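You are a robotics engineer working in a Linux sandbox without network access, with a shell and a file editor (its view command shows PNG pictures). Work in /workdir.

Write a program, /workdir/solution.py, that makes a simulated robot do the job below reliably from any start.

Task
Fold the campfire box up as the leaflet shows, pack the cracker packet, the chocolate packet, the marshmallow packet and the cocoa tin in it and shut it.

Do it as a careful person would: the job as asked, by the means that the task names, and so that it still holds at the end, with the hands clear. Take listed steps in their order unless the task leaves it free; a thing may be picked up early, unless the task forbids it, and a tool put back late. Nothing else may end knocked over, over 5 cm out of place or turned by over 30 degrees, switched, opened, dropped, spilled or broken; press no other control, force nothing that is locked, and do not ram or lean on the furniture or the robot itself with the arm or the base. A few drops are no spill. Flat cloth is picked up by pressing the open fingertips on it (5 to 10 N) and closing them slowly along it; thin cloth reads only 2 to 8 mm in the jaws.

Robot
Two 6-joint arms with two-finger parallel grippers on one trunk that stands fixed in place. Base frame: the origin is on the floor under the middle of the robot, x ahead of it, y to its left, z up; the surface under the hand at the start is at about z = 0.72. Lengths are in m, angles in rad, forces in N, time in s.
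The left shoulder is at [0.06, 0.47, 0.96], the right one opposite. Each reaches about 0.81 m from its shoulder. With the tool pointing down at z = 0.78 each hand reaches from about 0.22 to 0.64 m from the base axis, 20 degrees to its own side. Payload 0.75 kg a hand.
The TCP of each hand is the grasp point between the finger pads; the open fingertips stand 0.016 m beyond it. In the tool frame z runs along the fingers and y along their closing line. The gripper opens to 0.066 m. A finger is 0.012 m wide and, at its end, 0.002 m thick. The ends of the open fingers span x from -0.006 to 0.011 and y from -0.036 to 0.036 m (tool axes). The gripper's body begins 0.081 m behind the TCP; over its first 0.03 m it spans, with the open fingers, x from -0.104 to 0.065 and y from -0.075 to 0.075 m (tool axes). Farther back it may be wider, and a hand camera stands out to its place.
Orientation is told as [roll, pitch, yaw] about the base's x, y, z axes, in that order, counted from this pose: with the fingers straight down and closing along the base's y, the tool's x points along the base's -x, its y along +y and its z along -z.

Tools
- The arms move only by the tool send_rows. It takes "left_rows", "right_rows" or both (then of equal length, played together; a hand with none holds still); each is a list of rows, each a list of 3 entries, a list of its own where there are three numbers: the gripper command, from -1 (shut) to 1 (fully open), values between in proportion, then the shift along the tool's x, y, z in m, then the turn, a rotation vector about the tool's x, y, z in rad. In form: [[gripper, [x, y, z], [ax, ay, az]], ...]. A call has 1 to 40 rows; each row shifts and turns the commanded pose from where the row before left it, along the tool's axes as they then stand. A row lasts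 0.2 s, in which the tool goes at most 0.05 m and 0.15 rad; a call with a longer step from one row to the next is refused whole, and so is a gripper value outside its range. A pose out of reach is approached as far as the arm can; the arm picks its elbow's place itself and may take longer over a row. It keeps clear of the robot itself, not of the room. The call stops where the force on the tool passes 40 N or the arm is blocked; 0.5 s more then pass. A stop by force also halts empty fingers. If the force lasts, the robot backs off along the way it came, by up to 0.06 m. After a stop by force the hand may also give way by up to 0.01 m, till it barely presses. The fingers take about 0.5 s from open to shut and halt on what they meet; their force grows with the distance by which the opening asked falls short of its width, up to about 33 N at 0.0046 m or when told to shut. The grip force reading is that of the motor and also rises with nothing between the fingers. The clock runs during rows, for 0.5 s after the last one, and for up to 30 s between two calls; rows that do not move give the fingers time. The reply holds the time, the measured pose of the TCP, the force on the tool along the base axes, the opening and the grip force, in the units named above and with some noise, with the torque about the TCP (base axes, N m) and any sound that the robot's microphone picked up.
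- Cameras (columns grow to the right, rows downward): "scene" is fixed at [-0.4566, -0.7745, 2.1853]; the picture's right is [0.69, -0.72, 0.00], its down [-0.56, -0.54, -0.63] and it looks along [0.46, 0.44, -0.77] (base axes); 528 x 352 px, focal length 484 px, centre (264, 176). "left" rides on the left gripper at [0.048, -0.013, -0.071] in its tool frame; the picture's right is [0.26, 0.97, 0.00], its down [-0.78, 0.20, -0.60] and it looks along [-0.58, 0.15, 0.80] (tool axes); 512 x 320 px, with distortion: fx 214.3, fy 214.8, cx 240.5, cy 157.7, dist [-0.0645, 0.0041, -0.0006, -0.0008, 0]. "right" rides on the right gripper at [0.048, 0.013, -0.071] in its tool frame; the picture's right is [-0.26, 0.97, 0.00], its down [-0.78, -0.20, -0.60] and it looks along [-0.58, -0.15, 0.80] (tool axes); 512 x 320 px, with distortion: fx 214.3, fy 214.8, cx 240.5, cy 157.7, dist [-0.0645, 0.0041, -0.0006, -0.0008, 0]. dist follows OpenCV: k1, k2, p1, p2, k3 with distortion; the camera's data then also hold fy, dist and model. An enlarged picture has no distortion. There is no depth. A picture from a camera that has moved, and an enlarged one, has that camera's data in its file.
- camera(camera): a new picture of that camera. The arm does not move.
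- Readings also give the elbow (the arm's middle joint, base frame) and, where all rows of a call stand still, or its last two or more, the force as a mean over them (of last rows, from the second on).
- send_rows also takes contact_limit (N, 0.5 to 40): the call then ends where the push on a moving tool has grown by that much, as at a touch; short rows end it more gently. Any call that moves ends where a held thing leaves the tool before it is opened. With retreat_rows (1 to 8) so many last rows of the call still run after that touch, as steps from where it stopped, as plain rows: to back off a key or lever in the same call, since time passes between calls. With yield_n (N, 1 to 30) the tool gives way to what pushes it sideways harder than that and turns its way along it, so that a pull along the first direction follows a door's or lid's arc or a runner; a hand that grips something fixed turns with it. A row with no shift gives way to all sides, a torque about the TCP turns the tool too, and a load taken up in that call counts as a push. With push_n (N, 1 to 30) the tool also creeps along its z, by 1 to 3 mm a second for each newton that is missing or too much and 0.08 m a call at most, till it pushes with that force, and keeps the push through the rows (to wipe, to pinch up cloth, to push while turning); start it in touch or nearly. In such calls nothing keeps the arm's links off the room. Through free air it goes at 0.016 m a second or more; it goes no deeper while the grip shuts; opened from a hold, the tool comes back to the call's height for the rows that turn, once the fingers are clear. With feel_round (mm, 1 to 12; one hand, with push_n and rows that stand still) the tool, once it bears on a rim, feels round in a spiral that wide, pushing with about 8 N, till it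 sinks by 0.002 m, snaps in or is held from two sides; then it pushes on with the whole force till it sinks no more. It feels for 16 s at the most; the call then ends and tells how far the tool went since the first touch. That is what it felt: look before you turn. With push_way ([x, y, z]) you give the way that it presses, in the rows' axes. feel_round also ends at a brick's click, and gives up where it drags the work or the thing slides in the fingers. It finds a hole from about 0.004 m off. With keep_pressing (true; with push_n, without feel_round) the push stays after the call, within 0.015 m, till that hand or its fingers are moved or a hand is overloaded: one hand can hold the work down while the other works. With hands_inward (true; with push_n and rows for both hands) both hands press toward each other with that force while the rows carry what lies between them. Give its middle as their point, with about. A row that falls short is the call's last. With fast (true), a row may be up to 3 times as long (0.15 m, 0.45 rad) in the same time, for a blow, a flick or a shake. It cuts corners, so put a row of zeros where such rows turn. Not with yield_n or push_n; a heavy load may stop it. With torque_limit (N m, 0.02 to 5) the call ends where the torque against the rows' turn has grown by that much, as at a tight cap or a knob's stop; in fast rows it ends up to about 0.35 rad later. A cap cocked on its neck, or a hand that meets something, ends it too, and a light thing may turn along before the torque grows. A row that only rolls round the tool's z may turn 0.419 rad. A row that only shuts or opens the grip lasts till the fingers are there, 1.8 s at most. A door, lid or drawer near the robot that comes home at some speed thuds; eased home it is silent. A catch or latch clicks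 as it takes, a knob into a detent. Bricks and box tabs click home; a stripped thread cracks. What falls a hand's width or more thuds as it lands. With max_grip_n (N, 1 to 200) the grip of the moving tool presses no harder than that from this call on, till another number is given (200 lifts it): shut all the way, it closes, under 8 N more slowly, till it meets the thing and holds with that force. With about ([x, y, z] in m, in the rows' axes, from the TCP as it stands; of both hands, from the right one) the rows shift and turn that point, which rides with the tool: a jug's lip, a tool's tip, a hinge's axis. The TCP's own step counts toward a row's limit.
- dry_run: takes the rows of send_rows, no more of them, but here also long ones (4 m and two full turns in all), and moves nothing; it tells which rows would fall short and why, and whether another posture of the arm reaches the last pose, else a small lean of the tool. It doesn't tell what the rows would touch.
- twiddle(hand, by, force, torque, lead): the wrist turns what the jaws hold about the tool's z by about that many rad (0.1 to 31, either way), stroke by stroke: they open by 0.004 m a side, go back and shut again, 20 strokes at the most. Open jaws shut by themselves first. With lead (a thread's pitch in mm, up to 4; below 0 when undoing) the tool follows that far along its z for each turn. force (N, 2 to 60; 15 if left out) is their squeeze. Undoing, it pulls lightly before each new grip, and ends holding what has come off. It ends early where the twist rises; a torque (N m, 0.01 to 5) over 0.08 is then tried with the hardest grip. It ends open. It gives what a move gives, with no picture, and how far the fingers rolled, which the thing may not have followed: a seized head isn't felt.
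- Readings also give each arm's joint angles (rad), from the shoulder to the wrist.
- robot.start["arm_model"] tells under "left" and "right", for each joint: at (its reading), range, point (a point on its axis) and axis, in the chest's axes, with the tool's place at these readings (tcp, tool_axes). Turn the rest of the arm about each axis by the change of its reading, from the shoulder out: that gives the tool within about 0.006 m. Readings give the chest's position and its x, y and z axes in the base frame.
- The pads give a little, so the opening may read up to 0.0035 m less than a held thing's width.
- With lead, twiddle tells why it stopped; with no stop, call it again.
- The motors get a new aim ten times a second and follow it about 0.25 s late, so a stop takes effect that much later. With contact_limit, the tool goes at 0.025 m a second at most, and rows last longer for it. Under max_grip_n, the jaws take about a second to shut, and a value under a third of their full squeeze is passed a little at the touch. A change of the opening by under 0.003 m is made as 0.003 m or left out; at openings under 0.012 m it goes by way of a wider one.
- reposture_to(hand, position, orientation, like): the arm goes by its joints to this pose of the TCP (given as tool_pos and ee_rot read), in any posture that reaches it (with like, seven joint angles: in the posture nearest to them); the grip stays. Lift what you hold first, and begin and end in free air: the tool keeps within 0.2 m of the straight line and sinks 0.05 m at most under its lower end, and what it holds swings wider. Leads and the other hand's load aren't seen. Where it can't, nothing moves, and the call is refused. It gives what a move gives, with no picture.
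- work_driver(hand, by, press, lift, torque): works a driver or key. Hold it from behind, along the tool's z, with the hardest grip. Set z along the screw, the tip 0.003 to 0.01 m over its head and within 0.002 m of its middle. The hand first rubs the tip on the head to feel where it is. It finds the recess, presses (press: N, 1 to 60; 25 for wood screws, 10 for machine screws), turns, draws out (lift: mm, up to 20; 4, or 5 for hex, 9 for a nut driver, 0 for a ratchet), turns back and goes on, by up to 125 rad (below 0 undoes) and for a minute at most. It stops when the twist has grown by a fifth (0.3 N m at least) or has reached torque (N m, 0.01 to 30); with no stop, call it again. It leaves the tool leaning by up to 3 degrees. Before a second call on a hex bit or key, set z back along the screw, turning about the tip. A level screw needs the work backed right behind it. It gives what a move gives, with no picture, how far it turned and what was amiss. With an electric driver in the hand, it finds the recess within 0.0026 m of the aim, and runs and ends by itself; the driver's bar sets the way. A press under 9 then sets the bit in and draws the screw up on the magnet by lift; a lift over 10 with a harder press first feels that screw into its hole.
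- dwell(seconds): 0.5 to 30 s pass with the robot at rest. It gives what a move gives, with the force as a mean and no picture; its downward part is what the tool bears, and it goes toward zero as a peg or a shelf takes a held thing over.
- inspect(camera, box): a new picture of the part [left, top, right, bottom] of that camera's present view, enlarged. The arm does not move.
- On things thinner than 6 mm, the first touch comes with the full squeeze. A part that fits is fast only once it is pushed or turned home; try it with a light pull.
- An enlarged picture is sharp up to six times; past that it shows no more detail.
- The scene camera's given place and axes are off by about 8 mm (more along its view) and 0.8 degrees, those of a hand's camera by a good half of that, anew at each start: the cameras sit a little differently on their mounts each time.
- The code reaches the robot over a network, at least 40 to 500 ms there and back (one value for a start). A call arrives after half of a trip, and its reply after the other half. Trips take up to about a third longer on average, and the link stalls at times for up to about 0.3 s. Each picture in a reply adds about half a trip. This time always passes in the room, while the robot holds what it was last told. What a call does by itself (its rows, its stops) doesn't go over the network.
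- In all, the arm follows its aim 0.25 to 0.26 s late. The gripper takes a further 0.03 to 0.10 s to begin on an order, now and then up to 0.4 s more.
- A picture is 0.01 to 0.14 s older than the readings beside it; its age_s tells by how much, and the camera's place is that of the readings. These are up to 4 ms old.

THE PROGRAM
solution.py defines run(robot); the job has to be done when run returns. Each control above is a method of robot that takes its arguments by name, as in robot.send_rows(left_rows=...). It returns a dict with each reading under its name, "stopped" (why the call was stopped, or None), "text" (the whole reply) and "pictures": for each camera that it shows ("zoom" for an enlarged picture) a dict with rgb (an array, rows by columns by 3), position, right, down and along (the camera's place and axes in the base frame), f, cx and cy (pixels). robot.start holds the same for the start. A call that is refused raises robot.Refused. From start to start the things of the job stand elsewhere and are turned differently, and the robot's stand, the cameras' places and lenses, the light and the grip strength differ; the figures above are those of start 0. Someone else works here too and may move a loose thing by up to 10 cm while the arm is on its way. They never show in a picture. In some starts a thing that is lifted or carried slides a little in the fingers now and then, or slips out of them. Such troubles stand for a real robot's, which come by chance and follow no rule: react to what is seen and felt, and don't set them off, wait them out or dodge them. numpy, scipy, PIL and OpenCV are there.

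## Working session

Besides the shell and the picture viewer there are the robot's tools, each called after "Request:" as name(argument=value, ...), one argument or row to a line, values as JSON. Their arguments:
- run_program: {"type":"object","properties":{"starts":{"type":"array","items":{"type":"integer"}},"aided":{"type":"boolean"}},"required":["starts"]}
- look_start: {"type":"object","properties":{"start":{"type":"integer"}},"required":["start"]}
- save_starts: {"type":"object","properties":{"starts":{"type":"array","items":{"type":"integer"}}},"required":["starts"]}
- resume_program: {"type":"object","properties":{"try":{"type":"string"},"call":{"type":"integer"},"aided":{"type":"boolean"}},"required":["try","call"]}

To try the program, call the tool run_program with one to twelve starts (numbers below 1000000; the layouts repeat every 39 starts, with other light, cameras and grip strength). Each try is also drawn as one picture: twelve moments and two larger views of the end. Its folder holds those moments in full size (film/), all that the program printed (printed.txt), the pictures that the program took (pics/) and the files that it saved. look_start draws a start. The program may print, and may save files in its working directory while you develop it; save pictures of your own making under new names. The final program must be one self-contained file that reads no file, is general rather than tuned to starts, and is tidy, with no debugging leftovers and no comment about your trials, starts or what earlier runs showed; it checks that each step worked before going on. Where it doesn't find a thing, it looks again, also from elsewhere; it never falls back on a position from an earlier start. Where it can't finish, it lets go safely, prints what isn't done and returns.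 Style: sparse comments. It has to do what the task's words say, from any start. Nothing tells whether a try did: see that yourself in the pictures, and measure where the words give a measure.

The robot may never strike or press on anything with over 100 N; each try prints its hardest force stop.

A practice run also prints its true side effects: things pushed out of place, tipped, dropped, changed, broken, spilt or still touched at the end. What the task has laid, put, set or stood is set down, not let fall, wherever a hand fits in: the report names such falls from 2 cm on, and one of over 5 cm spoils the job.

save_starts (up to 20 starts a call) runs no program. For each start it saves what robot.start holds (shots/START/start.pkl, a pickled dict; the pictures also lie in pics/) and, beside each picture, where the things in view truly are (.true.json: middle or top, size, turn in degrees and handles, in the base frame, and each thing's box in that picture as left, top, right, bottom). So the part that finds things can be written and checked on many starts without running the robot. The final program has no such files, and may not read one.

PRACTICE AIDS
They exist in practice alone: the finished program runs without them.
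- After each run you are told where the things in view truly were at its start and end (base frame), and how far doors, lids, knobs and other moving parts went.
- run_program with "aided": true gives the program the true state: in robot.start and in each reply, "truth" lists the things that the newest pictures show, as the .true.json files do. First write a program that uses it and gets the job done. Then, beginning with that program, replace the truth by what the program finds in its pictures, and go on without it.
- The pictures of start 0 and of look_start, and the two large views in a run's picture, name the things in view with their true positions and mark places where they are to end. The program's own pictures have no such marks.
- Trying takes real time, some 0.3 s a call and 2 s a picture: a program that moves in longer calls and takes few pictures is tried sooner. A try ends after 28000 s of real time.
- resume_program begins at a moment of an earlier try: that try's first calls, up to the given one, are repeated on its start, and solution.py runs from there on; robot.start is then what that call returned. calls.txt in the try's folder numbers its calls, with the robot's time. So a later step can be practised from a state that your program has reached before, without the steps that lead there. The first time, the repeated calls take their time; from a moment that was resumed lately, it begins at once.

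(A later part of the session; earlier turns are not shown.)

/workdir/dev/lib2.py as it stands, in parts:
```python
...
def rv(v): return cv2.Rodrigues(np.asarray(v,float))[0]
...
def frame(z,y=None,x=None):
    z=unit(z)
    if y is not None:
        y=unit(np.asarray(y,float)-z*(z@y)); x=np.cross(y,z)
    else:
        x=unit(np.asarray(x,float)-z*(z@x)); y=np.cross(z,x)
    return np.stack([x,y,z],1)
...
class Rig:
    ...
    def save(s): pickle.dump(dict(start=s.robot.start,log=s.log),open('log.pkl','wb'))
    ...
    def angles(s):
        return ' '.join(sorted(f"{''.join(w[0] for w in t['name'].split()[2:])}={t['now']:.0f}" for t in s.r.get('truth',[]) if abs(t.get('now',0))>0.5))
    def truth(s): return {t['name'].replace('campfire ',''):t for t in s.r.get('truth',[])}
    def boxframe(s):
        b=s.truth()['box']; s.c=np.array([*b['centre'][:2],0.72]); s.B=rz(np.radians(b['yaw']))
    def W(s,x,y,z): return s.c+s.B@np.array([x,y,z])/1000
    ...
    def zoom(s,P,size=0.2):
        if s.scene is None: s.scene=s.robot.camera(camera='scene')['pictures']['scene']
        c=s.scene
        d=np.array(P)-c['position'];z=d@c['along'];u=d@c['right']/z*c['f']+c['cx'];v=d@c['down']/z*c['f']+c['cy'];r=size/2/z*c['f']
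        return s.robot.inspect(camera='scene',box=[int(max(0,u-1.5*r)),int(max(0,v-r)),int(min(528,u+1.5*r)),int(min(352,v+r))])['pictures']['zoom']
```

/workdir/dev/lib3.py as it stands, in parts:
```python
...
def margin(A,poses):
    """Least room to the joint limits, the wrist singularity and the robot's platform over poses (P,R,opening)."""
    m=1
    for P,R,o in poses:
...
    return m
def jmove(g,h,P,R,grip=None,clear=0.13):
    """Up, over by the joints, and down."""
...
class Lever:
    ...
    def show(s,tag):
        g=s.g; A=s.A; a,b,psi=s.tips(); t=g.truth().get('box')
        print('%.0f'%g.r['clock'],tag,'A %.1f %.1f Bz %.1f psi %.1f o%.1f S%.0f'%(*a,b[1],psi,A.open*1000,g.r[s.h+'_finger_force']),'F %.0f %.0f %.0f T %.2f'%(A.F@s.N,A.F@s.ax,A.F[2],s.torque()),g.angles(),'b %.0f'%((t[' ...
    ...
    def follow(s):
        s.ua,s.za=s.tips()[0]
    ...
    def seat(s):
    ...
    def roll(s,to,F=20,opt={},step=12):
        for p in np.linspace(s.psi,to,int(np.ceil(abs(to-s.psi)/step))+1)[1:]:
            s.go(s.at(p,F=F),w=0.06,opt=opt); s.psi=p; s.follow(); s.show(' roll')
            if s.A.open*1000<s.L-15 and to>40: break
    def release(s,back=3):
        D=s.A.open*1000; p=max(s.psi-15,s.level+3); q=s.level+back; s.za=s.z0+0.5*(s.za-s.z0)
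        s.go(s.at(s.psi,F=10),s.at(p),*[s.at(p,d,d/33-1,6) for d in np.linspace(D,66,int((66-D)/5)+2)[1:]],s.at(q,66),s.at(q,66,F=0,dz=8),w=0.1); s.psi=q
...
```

```bash
cd /workdir; ls
```

```text
dev
pics
runs
shots
solution.py
start0
```

```bash
cd /workdir; cat dev/lib2.py; cat dev/lib3.py; cat solution.py
```

```text
import numpy as np,re,pickle,sys,os,cv2
HANDS=('left','right')
R0=np.diag([-1.,1,-1]); TIP=0.016; UP=np.array([0,0,1.])
def rv(v): return cv2.Rodrigues(np.asarray(v,float))[0]
from scipy.spatial.transform import Rotation as Rot
def lg(R): return Rot.from_matrix(R).as_rotvec()
def rx(a): c,s=np.cos(a),np.sin(a); return np.array([[1,0,0],[0,c,-s],[0,s,c]])
def ry(a): c,s=np.cos(a),np.sin(a); return np.array([[c,0,s],[0,1,0],[-s,0,c]])
def rz(a): c,s=np.cos(a),np.sin(a); return np.array([[c,-s,0],[s,c,0],[0,0,1]])
def from_rpy(e): return rz(e[2])@ry(e[1])@rx(e[0])@R0
def to_rpy(R): return Rot.from_matrix(R@R0).as_euler('xyz')
def unit(v): v=np.asarray(v,float); return v/np.linalg.norm(v)
def frame(z,y=None,x=None):
    z=unit(z)
    if y is not None:
        y=unit(np.asarray(y,float)-z*(z@y)); x=np.cross(y,z)
    else:
        x=unit(np.asarray(x,float)-z*(z@x)); y=np.cross(z,x)
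    return np.stack([x,y,z],1)
def wrap(a): return (a+np.pi)%(2*np.pi)-np.pi
UPPER,CRANK,FORE,HAND=0.3,0.0596,0.3,0.1997+TIP
LO=np.array([-3.05,-1.81,0.035,-3.05,-1.83,-3.05]); HI=np.array([3.05,1.22,3.1,3.05,2.19,3.05])
KP=np.array([65,400,300,45,60,30.])
class Kin:
    """Poses are those of the point between the fingertips."""
    def __init__(s,shoulder): s.S=np.array(shoulder,float)
    def chain(s,q):
        A0=rz(q[0]); A1=A0@ry(q[1]); A2=A1@ry(q[2]); A3=A2@rz(q[3]); A4=A3@ry(q[4]); R=A4@rz(q[5])
        E=s.S+A1@[CRANK,0,UPPER]; W=E+A2[:,2]*FORE
        return W+R[:,2]*HAND,R,np.array([s.S,s.S,E,W,W,W]),np.array([UP,A0[:,1],A0[:,1],A2[:,2],A3[:,1],R[:,2]])
    def fk(s,q): return s.chain(q)[:2]
    def jac(s,q):
        p,R,P,A=s.chain(q); return np.vstack([np.cross(A,p-P).T,A.T])
    def ik(s,p,R,near=None):
        w=p-R[:,2]*HAND-s.S; r=np.hypot(w[0],w[1]); d=np.linalg.norm(w); u=np.hypot(UPPER,CRANK); k=np.arctan2(CRANK,UPPER)
        e=np.arccos(np.clip((d*d-u*u-FORE**2)/(2*u*FORE),-1,1))
        q0=np.arctan2(w[1],w[0]); q2=e+k; q1=np.arctan2(r,w[2])-np.arctan2(FORE*np.sin(e),u+FORE*np.cos(e))-k
        M=(rz(q0)@ry(q1+q2)).T@R
        q=np.array([q0,q1,q2,np.arctan2(M[1,2],M[0,2]),np.arccos(np.clip(M[2,2],-1,1)),np.arctan2(M[2,1],-M[2,0])])
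        if near is not None:
            f=np.r_[q[:3],q[3]+np.pi,-q[4],q[5]+np.pi]
            q=min((near+wrap(c-near) for c in (q,f)),key=lambda c:np.abs(c-near).sum())
        return q
def hand_boxes(opening):
    """Boxes [low, high] in tool axes, from the fingertips, in m."""
    b=[[-20,-76,-118,20,76,-88],[38,-14,-112,66,14,-82],[-116,-26,-158,-38,26,-108],[-42,-40,-216,42,40,-118]]
    h=opening*500
    for d0,d1,x0,x1,t in ((0,20,-7,11,10),(20,45,-16,17,20),(45,88,-28,28,26)):
        b+=[[x0,h,-d1,x1,h+t,-d0],[x0,-h-t,-d1,x1,-h,-d0]]
    return np.array(b,float).reshape(-1,2,3)/1000
def hand_points(opening):
    out=[]
    for lo,hi in hand_boxes(opening):
        out.append(np.stack(np.meshgrid(*[np.linspace(a,b,int((b-a)/0.025)+2) for a,b in zip(lo,hi)]),-1).reshape(-1,3))
    return np.vstack(out)
def gap(a,b):
    """Distance between two hands, each (tip, axes, opening)."""
    best=1
    for (p,R,o),(q,Q,u) in ((a,b),(b,a)):
        X=(hand_points(o)@R.T+p-q)@Q; B=hand_boxes(u)
        best=min(best,np.linalg.norm(np.maximum(0,np.maximum(B[:,0]-X[:,None],X[:,None]-B[:,1])),axis=2).min())
    return best
class Arm:
    def __init__(s,name,start):
        s.name=name; s.sign=np.array([-1,1,1,-1,1,-1.]) if name=='left' else np.ones(6)
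        s.K=Kin(np.array(start['chest position'])+[0.06,0.47 if name=='left' else -0.47,0])
        s.way=np.zeros(6); s.grip=1. if start[name+'_opening']>0.03 else -1.; s.off=np.zeros(6); s.push=np.zeros(3); s.read(start)
        s.qc=s.q+s.lead(s.q,s.way); s.sync()
    def read(s,r):
        h=s.name; R=from_rpy(r[h+'_ee_rot'])
        s.q=s.K.ik(np.array(r[h+'_tool_pos'])+TIP*R[:,2],R,np.array(r[h+'_joint angles'])[[0,1,3,4,5,6]]*s.sign)
        s.F=np.array(r[h+'_ft_force']); s.T=np.array(r[h+'_torque']); s.open=r[h+'_opening']
    def lead(s,q,way,push=np.zeros(3)):
        p,R,P,A=s.K.chain(q); G=-np.cross(A,p-0.136*R[:,2]-P)[:,2]
        return 1e-3*(G*[0,-38,-37,-30,-65,0]+way*(np.abs(G)*[0,29,27,0,0,0]+[2.5,0,0,3,3,3]))+np.cross(A,p-P)@push/KP
    def sync(s):
        s.aim=s.q.copy(); s.push=np.zeros(3); s.bias=s.qc-s.q-s.lead(s.q,s.way)
    def tip(s,q=None): return s.K.fk((s.q if q is None else q)+s.off)
    def line(s,pts,v=0.03,w=0.09):
        p,R=s.tip(s.aim); g=s.grip; F=s.push; out=[]
        for t in pts:
            t=list(t)+[None]*4
            q=p if t[0] is None else np.array(t[0],float); Q=R if t[1] is None else t[1]; g=g if t[2] is None else t[2]; G=F if t[3] is None else np.array(t[3],float)
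            a=lg(R.T@Q); n=int(max(1,np.ceil(np.linalg.norm(q-p)/v),np.ceil(np.linalg.norm(a)/w),np.ceil(np.linalg.norm(G-F)/4)))
            out+=[(p+(q-p)*k/n,R@rv(a*k/n),g,F+(G-F)*k/n) for k in range(1,n+1)]; p,R,F=q,Q,G
        return out
    def rows(s,path):
        out=[]; s.trace=[(s.aim,s.way,s.qc)]
        for P,R,g,F in path:
            q=s.K.ik(P,R,s.aim+s.off)-s.off; s.way=np.clip(s.way+(q-s.aim)/0.002,-1,1); s.aim=q; s.push=F
            p0,Q0=s.K.fk(s.qc); s.bias=s.bias*0.7; s.qc=q+s.lead(q,s.way,F)+s.bias; p1,Q1=s.K.fk(s.qc)
            out.append([float(g),(Q0.T@(p1-TIP*Q1[:,2]-p0+TIP*Q0[:,2])).tolist(),lg(Q0.T@Q1).tolist()]); s.grip=g
            s.trace.append((s.aim,s.way,s.qc))
        return out
class Rig:
    def __init__(s,robot):
        s.robot=robot; s.r=robot.start; s.log=[]; s.ang={}; s.mingap=1
        s.arm={h:Arm(h,robot.start) for h in HANDS}; s.scene=robot.start.get('pictures',{}).get('scene')
        sys.stdout=open('out.txt','w',buffering=1)
    def take(s,r,tag=''):
        s.r=r
        for a in s.arm.values(): a.read(r)
        s.note=[l for l in r['text'].split('\n') if not l.startswith(('left_','right_','left joints','right joints','chest','clock','stops so'))]
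        if s.note: print('  NOTE',[n[:170] for n in s.note])
    def rec(s,tag='',pic=None):
        s.log.append(dict(tag=tag,t=s.r['clock'],pic=pic,truth=s.r.get('truth'),arm={h:dict(q=a.q,qc=a.qc,aim=a.aim,way=a.way,F=a.F,T=a.T,open=a.open,push=a.push) for h,a in s.arm.items()}))
    def save(s): pickle.dump(dict(start=s.robot.start,log=s.log),open('log.pkl','wb'))
    def repost(s,h,P,R,near=None):
        a=s.arm[h]; q0=a.q; q=a.K.ik(P,R,near)
        s.take(s.robot.reposture_to(hand=h,position=(P-TIP*R[:,2]).tolist(),orientation=to_rpy(R).tolist(),like=np.insert(q*a.sign,2,0).tolist()))
        a.way=np.clip((a.q-q0)/0.002,-1,1); a.qc=a.K.ik(P,R,a.q); a.sync(); s.rec('repost')
    def check(s,paths,n):
        for k in sorted({n,*range(1,n,3)}):
            hs=[]
            for h,a in s.arm.items():
                q,_,qc=a.trace[k] if h in paths else (a.q,0,a.qc)
                if (qc<LO).any() or (qc>HI).any(): raise RuntimeError(f'{h} joint limit {qc.round(2)}')
                hs.append((*a.tip(q),0.033*(a.grip+1)))
            d=gap(*hs)
            if d<0.004: raise RuntimeError(f'hands meet in row {k}')
            s.mingap=min(d,s.mingap)
    def play(s,paths,**opt):
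        n=max(len(v) for v in paths.values())
        for i in range(0,n,40):
            kw={h+'_rows':s.arm[h].rows((w+[w[-1]]*n)[i:min(n,i+40)]) for h,w in paths.items()}
            s.check(paths,min(n,i+40)-i)
            s.take(s.robot.send_rows(**kw,**opt))
            if s.r['stopped'] or 'out of reach' in s.r['text']:
                for h in paths:
                    a=s.arm[h]; a.qc=a.q.copy(); a.sync()
                s.save(); raise RuntimeError('stopped')
            s.rec('rows')
        return True
    def go(s,v=0.03,w=0.09,opt={},**pts):
        return s.play({h:s.arm[h].line(p,v,w) for h,p in pts.items()},**opt)
    def angles(s):
        return ' '.join(sorted(f"{''.join(w[0] for w in t['name'].split()[2:])}={t['now']:.0f}" for t in s.r.get('truth',[]) if abs(t.get('now',0))>0.5))
    def truth(s): return {t['name'].replace('campfire ',''):t for t in s.r.get('truth',[])}
    def boxframe(s):
        b=s.truth()['box']; s.c=np.array([*b['centre'][:2],0.72]); s.B=rz(np.radians(b['yaw']))
    def W(s,x,y,z): return s.c+s.B@np.array([x,y,z])/1000
    def show(s,tag='',hs=HANDS):
        f=lambda v,k=1000:' '.join('%.1f'%(x*k) for x in v)
        o=f"{s.r['clock']:.0f} {tag}"
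        for h in hs:
            a=s.arm[h];p,R=a.tip();q,Q=a.tip(a.aim)
            o+=f" {h[0]}[{f(s.B.T@(p-s.c))}] e[{f(s.B.T@(p-q))}] F[{' '.join('%.0f'%x for x in s.B.T@a.F)}] o{a.open*1000:.1f}"
        b=s.truth().get('box')
        o+=f' gap{s.mingap*1000:.0f}' if s.mingap<0.03 else ''; s.mingap=1
        print(o,s.angles(),'box[%s] %.0f %.0f'%(' '.join('%.0f'%(x*1000) for x in s.B.T@(b['centre']-s.c)),b['yaw'],b['tilt']) if b else '')
    def zoom(s,P,size=0.2):
        if s.scene is None: s.scene=s.robot.camera(camera='scene')['pictures']['scene']
        c=s.scene
        d=np.array(P)-c['position'];z=d@c['along'];u=d@c['right']/z*c['f']+c['cx'];v=d@c['down']/z*c['f']+c['cy'];r=size/2/z*c['f']
        return s.robot.inspect(camera='scene',box=[int(max(0,u-1.5*r)),int(max(0,v-r)),int(min(528,u+1.5*r)),int(min(352,v+r))])['pictures']['zoom']
from lib2 import *
def margin(A,poses):
    """Least room to the joint limits, the wrist singularity and the robot's platform over poses (P,R,opening)."""
    m=1
    for P,R,o in poses:
        q=A.K.ik(P,R); q[1]+=0.04; X=hand_points(o)@R.T+P; low=X[X[:,2]<0.84]
        m=min(m,(q-LO).min(),(HI-q).min(),q[4]-0.25,10*(low[:,0].min()-0.176) if len(low) else 1)
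    return m
def jmove(g,h,P,R,grip=None,clear=0.13):
    """Up, over by the joints, and down."""
    A=g.arm[h]; p,Q=A.tip(A.aim); pts=[]
    def top(p,Q):
        for back in (0,0.03,0.06,0.1):
            d=unit([*(A.K.S-p)[:2],0]); u=np.array([p[0],p[1],max(p[2],0.72+clear)])+d*back
            if margin(A,[(u,Q,0.066)])>0.05: break
        return u
    a,b=top(p,Q),top(P,R); qa,qb=A.K.ik(a,Q),A.K.ik(b,R); n=int(np.abs(qb-qa).max()/0.07)+2
    pts=[(a,Q)]+[(*A.K.fk(qa+(qb-qa)*k/n),grip) for k in range(1,n+1)]+[(P,R)]
    g.go(**{h:pts},v=0.04,w=0.13)
class Lever:
    def __init__(s,g,h,hinge,n,L):
        s.g=g; s.h=h; s.A=A=g.arm[h]; s.N=N=g.B@np.array([*n,0.]); s.ax=np.cross(N,UP); s.H=g.W(*hinge,0); s.L=L; best=None
        for lean in (0,0.15,-0.15,0.3,-0.3,0.45,-0.45,0.6,-0.6):
            for sg in (1,-1):
                s.R0=frame(s.ax*lean-UP,x=s.ax*sg)
                m=margin(A,[(*s.pose(L-60,3,p),0.066) for p in (-9,0,12,25,37,46)]); sc=min(m,0.12)-0.05*abs(lean)-0.005*abs(A.K.ik(*s.pose(L-60,3,0))[5])
                if best is None or sc>best[0]: best=(sc,m,lean,s.R0)
        s.R0=best[3]; print('lean',best[2],'margin %.2f'%best[1])
    def pose(s,u,z,psi,D=66,about='A'):
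        Q=rv(s.ax*np.radians(psi))
        return s.H+(s.N*u+UP*z)/1000+Q@s.N*D/2000*(1 if about=='A' else -1),Q@s.R0
    def tips(s):
        A=s.A; p,R=A.tip(); e=R[:,1]*np.sign(R[:,1]@s.N); f=lambda q:np.array([(q-s.H)@s.N,(q-s.H)[2]])*1000
        return f(p-e*A.open/2),f(p+e*A.open/2),np.degrees(np.arctan2(e[2],e@s.N))
    def torque(s):
        A=s.A; return (A.T-np.cross(TIP*A.tip()[1][:,2],A.F))@s.ax
    def show(s,tag):
        g=s.g; A=s.A; a,b,psi=s.tips(); t=g.truth().get('box')
        print('%.0f'%g.r['clock'],tag,'A %.1f %.1f Bz %.1f psi %.1f o%.1f S%.0f'%(*a,b[1],psi,A.open*1000,g.r[s.h+'_finger_force']),'F %.0f %.0f %.0f T %.2f'%(A.F@s.N,A.F@s.ax,A.F[2],s.torque()),g.angles(),'b %.0f'%((t['centre']-g.c)@s.N*1000) if t else '')
    def go(s,*p,**k): s.g.go(**{s.h:list(p)},**k)
    def follow(s):
        s.ua,s.za=s.tips()[0]
    def at(s,psi,D=None,grip=None,F=None,dz=0):
        return (*s.pose(s.ua,s.za+dz,psi,s.A.open*1000 if D is None else D),grip,None if F is None else -UP*F)
    def seat(s):
        ub=s.L+5; psi=-8; pose=s.pose
        jmove(s.g,s.h,*pose(ub,25,psi,about='B'),1); s.g.robot.camera(camera=s.h)
        s.go(pose(ub,10,psi,about='B'),pose(ub,0,psi,about='B'),v=0.004); zb=s.tips()[1][1]
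        s.go((*pose(ub,zb,psi,about='B'),None,-UP*24)); T=[s.torque()]
        while T[-1]>max(-0.5,max(T)-0.6) and psi<8:
            psi+=0.7; s.go(pose(ub,zb,psi,about='B')); T.append(s.torque())
        s.level=psi; s.psi=psi; s.follow(); s.z0=s.za
        s.go((None,None,-1),opt=dict(max_grip_n=12)); s.follow(); s.show('seated')
        return s.A.open*1000>s.L-3
    def roll(s,to,F=20,opt={},step=12):
        for p in np.linspace(s.psi,to,int(np.ceil(abs(to-s.psi)/step))+1)[1:]:
            s.go(s.at(p,F=F),w=0.06,opt=opt); s.psi=p; s.follow(); s.show(' roll')
            if s.A.open*1000<s.L-15 and to>40: break
    def release(s,back=3):
        D=s.A.open*1000; p=max(s.psi-15,s.level+3); q=s.level+back; s.za=s.z0+0.5*(s.za-s.z0)
        s.go(s.at(s.psi,F=10),s.at(p),*[s.at(p,d,d/33-1,6) for d in np.linspace(D,66,int((66-D)/5)+2)[1:]],s.at(q,66),s.at(q,66,F=0,dz=8),w=0.1); s.psi=q
    def squeeze(s,shift=-8):
        s.ua+=shift; s.za=s.z0
        s.go(s.at(s.psi,dz=8),s.at(s.psi),s.at(s.psi,F=20),v=0.005)
        D=66
        while D>6 and s.A.open*1000<D+2.5:
            ds=np.maximum(0,D-np.array([4,8,12])); D=ds[-1]
            s.go(*[s.at(s.psi,d,d/33-1) for d in ds],opt=dict(max_grip_n=18)); s.show('  cl')
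        s.follow(); s.go(s.at(s.psi,grip=-1)); s.follow(); s.show('shut')
import sys,os; sys.path.insert(0,'/workdir/dev')
from lib3 import *
def run(robot):
    try: job(robot)
    except RuntimeError as e: print('ERR',e)
def job(robot):
    var=int(os.getcwd().split('start')[-1])//39
    g=Rig(robot); home=lambda k:jmove(g,k,np.array([0.36,0.33 if k=='left' else -0.33,0.9]),frame([0,0,-1],x=[-1,0,0]))
    g.boxframe(); home('right'); W=g.W
    V=Lever(g,'left',(-91.5,50),(-1,0),50); A=V.A
    if not V.seat(): return
    V.roll(9,24); V.roll(45,20,dict(max_grip_n=18))
    for k in range(3):
        V.release(); V.show('REST'); V.squeeze()
        if A.open<0.02: break
        V.roll(45)
    V.roll(5)
    for t in (30,30): g.take(robot.dwell(seconds=t)); V.show('dwell')
    V.release(); V.show('REST')
    g.take(robot.dwell(seconds=30)); V.show('dwell')
    V.squeeze(); V.roll(25); V.release(); V.show('REST')
    p,R=A.tip(); V.go((p+UP*0.08,R)); g.boxframe(); B=g.B
    Rh=B@frame([0,0.5,-1],x=[0,-1,0]); jmove(g,'right',W(20,-55,25),Rh,-1)
    g.go(right=[(W(20,-55,3),Rh)],v=0.005); z=g.arm['right'].tip()[0][2]-0.72
    g.go(right=[(W(20,-55,z*1000),Rh,None,-UP*26)]); g.show('hold')
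    R=B@frame([0.25,-0.35,-1],x=[0,1,0]); r=43
    arc=lambda a:W(-91.5-r*np.cos(np.radians(a))-4*np.sin(np.radians(a)),50,V.z0-1.5+r*np.sin(np.radians(a))-4*np.cos(np.radians(a)))
    for top in (130,150,165,180):
        jmove(g,'left',arc(50)+g.B@[-0.01,0,0],R,-1,clear=0.08)
        for a in range(70,top+1,20 if top==130 else 5):
            g.go(left=[(arc(a),R)],v=0.005)
            if a%20==10 or a==top: g.show(f'arc{a}',['left'])
        g.go(left=[(arc(a),R) for a in range(top-10,49,-10)],v=0.005); g.show('REST',['left'])
    g.zoom(V.H,0.3); g.save()
```

```bash
cd /workdir
ls start0/pics pics runs | head -80; cat shots/0/pics/*scene.true.json | head -c 5000
```

```text
pics:

runs:
003_start10
004_start11
005_start9
006_start9
007_start13
008_start2
009_start2
010_start13
011_start13
011_start2
012_start13
013_start13
014_start13
015_start13
016_start13
016_start130
016_start52
016_start91
017_start13
017_start52
017_start91
018_start13
018_start52
019_start13
020_start13
021_start13
021_start52
022_start13
022_start52
023_start10
023_start49
024_start2
024_start41
025_start2
025_start41
026_start2
026_start41
027_start2
027_start41
028_start2
028_start41
029_start10
029_start49
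030_start10
030_start49
031_start10
032_start2
032_start41
033_start2

start0/pics:
000_left.json
000_left.png
000_right.json
000_right.png
000_scene.json
000_scene.png
{"time_s": 0.0, "things": [{"name": "campfire box", "centre": [0.374, -0.06, 0.721], "size": [0.183, 0.173, 0.003], "yaw": -22.0, "tilt": 0, "foot_top_z": [0.72, 0.723], "box": [253, 179, 307, 228]}, {"name": "cracker packet", "centre": [0.483, -0.377, 0.734], "size": [0.105, 0.054, 0.028], "yaw": 34.0, "tilt": 0, "foot_top_z": [0.72, 0.748], "box": [362, 217, 378, 247]}, {"name": "campfire box inside", "top": [0.375, -0.058, 0.723], "size": [0.156, 0.136], "yaw": -22.0}, {"name": "chocolate packet", "centre": [0.359, -0.451, 0.729], "size": [0.09, 0.04, 0.018], "yaw": -42.0, "tilt": 0, "foot_top_z": [0.72, 0.738], "box": [352, 260, 381, 275]}, {"name": "marshmallow packet", "centre": [0.601, 0.402, 0.734], "size": [0.058, 0.052, 0.028], "yaw": -150.0, "tilt": 0, "foot_top_z": [0.72, 0.748]}, {"name": "cocoa tin", "centre": [0.334, 0.291, 0.734], "size": [0.045, 0.045, 0.028], "yaw": 168.0, "tilt": 0, "foot_top_z": [0.72, 0.748], "box": [208, 153, 219, 166]}, {"name": "campfire box front wall", "centre": [0.333, -0.164, 0.721], "moves": "turns", "axis": [-0.93, 0.37, 0.0], "pivot": [0.342, -0.14, 0.721], "now": -0.0, "shut_open": [90.0, 0.0], "box": [272, 215, 312, 240]}, {"name": "campfire box wall top", "centre": [0.322, -0.19, 0.721], "moves": "turns", "axis": [-0.93, 0.37, 0.0], "pivot": [0.323, -0.187, 0.721], "now": -0.0, "shut_open": [90.0, 0.0], "box": [279, 226, 314, 240]}, {"name": "campfire box inner wall", "centre": [0.312, -0.216, 0.721], "handles": [[0.305, -0.231, 0.721]], "moves": "turns", "axis": [-0.93, 0.37, 0.0], "pivot": [0.321, -0.193, 0.721], "now": -0.0, "shut_open": [90.0, 0.0], "box":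 [279, 227, 318, 250]}, {"name": "campfire box right front ear", "centre": [0.44, -0.208, 0.721], "handles": [[0.428, -0.227, 0.721]], "moves": "turns", "axis": [-0.93, 0.37, 0.0], "pivot": [0.452, -0.181, 0.721], "now": -0.0, "shut_open": [90.0, 0.0]}, {"name": "campfire box left back ear", "centre": [0.308, 0.087, 0.721], "handles": [[0.325, 0.103, 0.721]], "moves": "turns", "axis": [0.93, -0.37, 0.0], "pivot": [0.297, 0.061, 0.721], "now": 0.0, "shut_open": [90.0, 0.0], "box": [238, 185, 252, 199]}, {"name": "campfire box back wall", "centre": [0.416, 0.044, 0.721], "moves": "turns", "axis": [0.93, -0.37, 0.0], "pivot": [0.407, 0.02, 0.721], "now": -0.0, "shut_open": [90.0, 0.0], "box": [248, 170, 295, 194]}, {"name": "campfire box right side", "centre": [0.483, -0.104, 0.721], "moves": "turns", "axis": [-0.37, -0.93, 0.0], "pivot": [0.459, -0.094, 0.721], "now": 0.0, "shut_open": [90.0, 0.0], "box": [296, 176, 312, 193]}, {"name": "campfire box left side", "centre": [0.266, -0.016, 0.721], "moves": "turns", "axis": [0.37, 0.93, 0.0], "pivot": [0.29, -0.026, 0.721], "now": 0.0, "shut_open": [90.0, 0.0], "box": [241, 195, 271, 231]}, {"name": "campfire box left lid wing", "centre": [0.359, 0.185, 0.721], "handles": [[0.349, 0.201, 0.721]], "moves": "turns", "axis": [0.37, 0.93, 0.0], "pivot": [0.375, 0.175, 0.721], "now": 0.0, "shut_open": [90.0, 0.0], "box": [226, 158, 248, 184]}, {"name": "campfire box left front ear", "centre": [0.224, -0.121, 0.721], "handles": [[0.225, -0.146, 0.721]], "moves": "turns", "axis": [-0.93, 0.37, 0.0], "pivot": [0.235, -0.093, 0.721], "now": -0.0, "shut_open": [90.0, 0.0], "box": [265, 228, 278, 241]}]}
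```

View /workdir/start0/pics/000_scene.png

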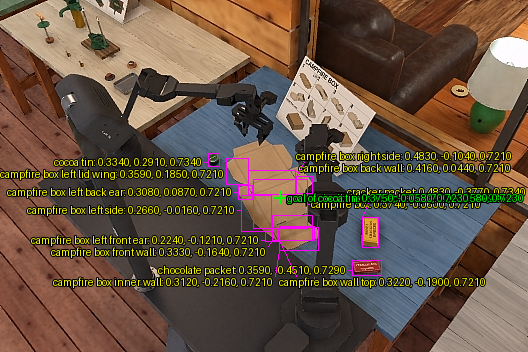

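```bash
cd /workdir; cat > dev/lib4.py <<'E'
from lib3 import *
def crease(a,k=0.8): return k*np.radians(min(a,0.4*a+7.2))
class Pusher:
    """One pad of a half-open gripper swings a panel about its hinge."""
    def __init__(s,g,h,hinge,n,L,lean,D=30,psi=0,k=0.8,z0=0,flip=False):
        s.g=g; s.h=h; s.A=g.arm[h]; s.N=N=g.B@np.array([*n,0.]); s.ax=np.cross(N,UP); s.H=g.W(*hinge,0); s.L=L; s.D=D; s.k=k; s.z0=z0
        t=s.ax*np.sign(s.ax@(s.H-s.A.K.S)); l=np.radians(lean)
        s.R=rv(s.ax*np.radians(psi))@frame(t*np.sin(l)-UP*np.cos(l),x=-t if flip else t); s.e=s.R[:,1]*np.sign(s.R[:,1]@N)
    def pose(s,u,z,F=(0,0)):
        return (s.H+(s.N*u+UP*(z+s.z0)-s.e*s.D/2)/1000,s.R,s.D/33-1,s.N*F[0]+UP*F[1])
    def uz(s,a,over=10):
        c,n=np.cos(np.radians(a)),np.sin(np.radians(a))
        if a<90: return s.L*c+1.5*n,max(1.5+s.L*n-1.5*c-over,1)
        r=s.L-over; return r*c+1.5*n,1.5+r*n-1.5*c
    def at(s,a,T=None):
        T=crease(a,s.k) if T is None else T; c,n=np.cos(np.radians(a)),np.sin(np.radians(a))
        F=(-min(T/s.L*1000/max(n,0.05),12),0) if a<90 else np.array([-n,c])*T/(s.L-(0 if a<100 else 10))*1000
        return s.pose(*s.uz(a),F)
    def tip(s):
        p,R=s.A.tip(); q=p+R[:,1]*np.sign(R[:,1]@s.N)*s.A.open/2-s.H
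        return q@s.N*1000,q[2]*1000-s.z0
    def txt(s): return '%s[%.1f %.1f] F[%.0f %.0f %.0f]'%(s.h[0],*s.tip(),s.A.F@s.N,s.A.F@s.ax,s.A.F[2])
def status(g,tag,*ps):
    b=g.truth().get('box')
    print('%.0f'%g.r['clock'],tag,*[p.txt() for p in ps],g.angles(),'box[%s] %.0f %.0f'%(' '.join('%.0f'%(x*1000) for x in g.B.T@(b['centre']-g.c)),b['yaw'],b['tilt']) if b else '','gap%.0f'%(g.mingap*1000) if g.mingap<0.03 else ''); g.mingap=1
def home(g,k): jmove(g,k,np.array([0.36,0.33 if k=='left' else -0.33,0.9]),frame([0,0,-1],x=[-1,0,0]))
def lift(g,h,dz=0.08):
    p,R=g.arm[h].tip(); g.go(**{h:[(p+UP*dz,R,None,np.zeros(3))]})
E
cat > solution.py <<'E'
import sys,os; sys.path.insert(0,'/workdir/dev')
from lib4 import *
def run(robot):
    try: job(robot)
    except RuntimeError as e: print('ERR',e)
def lever(g,h,hinge,n,L):
    V=Lever(g,h,hinge,n,L)
    if not V.seat(): raise RuntimeError('seat')
    V.roll(9,24); V.roll(36,20,dict(max_grip_n=18)); V.release(); V.show('REST'); lift(g,h); home(g,h)
    return V.z0-3
def job(robot):
    var=int(os.getcwd().split('start')[-1])//39
    g=Rig(robot); g.boxframe(); home(g,'right'); W=g.W
    if var==0:
        zl=lever(g,'left',(-91.5,20),(-1,0),50); g.zoom(W(0,0,0),0.25); g.boxframe()
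        zr=lever(g,'right',(91.5,-30),(1,0),50); g.zoom(W(0,0,0),0.25); g.boxframe()
        P=[Pusher(g,'left',(-91.5,-10),(-1,0),50,22,z0=zl),Pusher(g,'right',(91.5,-45),(1,0),50,25,z0=zr)]
        for p in P:
            print([round(margin(p.A,[(*p.at(a)[:2],0.03)]),2) for a in (10,45,90,165)])
            jmove(g,p.h,*p.pose(56,25)[:3])
        both=lambda f,**k:g.go(**{p.h:f(p) for p in P},**k)
        both(lambda p:[p.pose(56,3),p.pose(50,3)],v=0.005); status(g,'start',*P)
        for a in (20,30,45,60,75,90,105,120,135,150):
            both(lambda p:[p.at(a-5),p.at(a)],v=0.005); status(g,f'a{a}',*P)
        for top in (150,165,175):
            both(lambda p:[p.at(a,0.8*np.radians(a-80)) for a in range(90,141,10)]*(top>150)+[p.at(top)],v=0.005); status(g,f'top{top}',*P)
            both(lambda p:[p.at(a,max(0,0.8*np.radians(a-85))) for a in range(top,59,-10)],v=0.005); status(g,'REST',*P)
        g.zoom(W(0,0,0),0.25)
    else:
        B=g.B
        if var==1: h,o='left','right'; p=Pusher(g,h,(-91.5,0),(-1,0),50,22,D=40,psi=-7); hp=(55,-20); Rh=B@frame([0,0.5,-1],x=[0,1,0])
        else: h,o='left','right'; p=Pusher(g,h,(0,299.5),(0,1),42,0,D=40,psi=-7); hp=(0,20); Rh=B@frame([0,0.5,-1],x=[0,1,0])
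        jmove(g,o,W(*hp,25),Rh,-1); g.go(**{o:[(W(*hp,1),Rh)]},v=0.005); z=(g.arm[o].tip()[0][2]-0.72)*1000
        hold=lambda F:(W(*hp,z),Rh,None,-UP*24-0.6*p.N*(F@p.N))
        g.go(**{o:[hold(np.zeros(3))]}); g.show('hold',[o])
        jmove(g,h,*p.pose(p.L+8,25)[:3]); robot.camera(camera=h); g.go(**{h:[p.pose(p.L+8,8),p.pose(p.L+8,-3)]},v=0.004); p.z0=p.tip()[1]; print('z0',p.z0)
        def go(*pts): g.go(**{h:list(pts),o:[hold(q[3]) for q in pts]},v=0.004)
        go(p.pose(p.L+8,0,(0,-3)),p.pose(p.L,0,(-4,-3)),p.pose(p.L,0,(-8,-3)),p.pose(p.L,0,(-12,-2))); status(g,'touch',p)
        for a in (5,10,15):
            c,n=np.cos(np.radians(a)),np.sin(np.radians(a)); go(p.pose(p.L*c,p.L*n,(-12,2))); status(g,f'a{a}',p)
        for a in (20,30,45,60,75,90,105,120,135,150):
            q=p.at(a)
            if a<45: c,n=np.cos(np.radians(a)),np.sin(np.radians(a)); q=p.pose(p.L*c,p.L*n,(-12,2))
            go(q); status(g,f'a{a}',p)
        for top in (150,165,175):
            go(*[p.at(a,0.8*np.radians(a-80)) for a in range(90,141,10)]*(top>150),p.at(top)); status(g,f'top{top}',p)
            go(*[p.at(a,max(0,0.8*np.radians(a-85))) for a in range(top,59,-10)]); status(g,'REST',p)
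        g.zoom(p.H,0.25)
    g.save()
E
```

```text
(no output)
```

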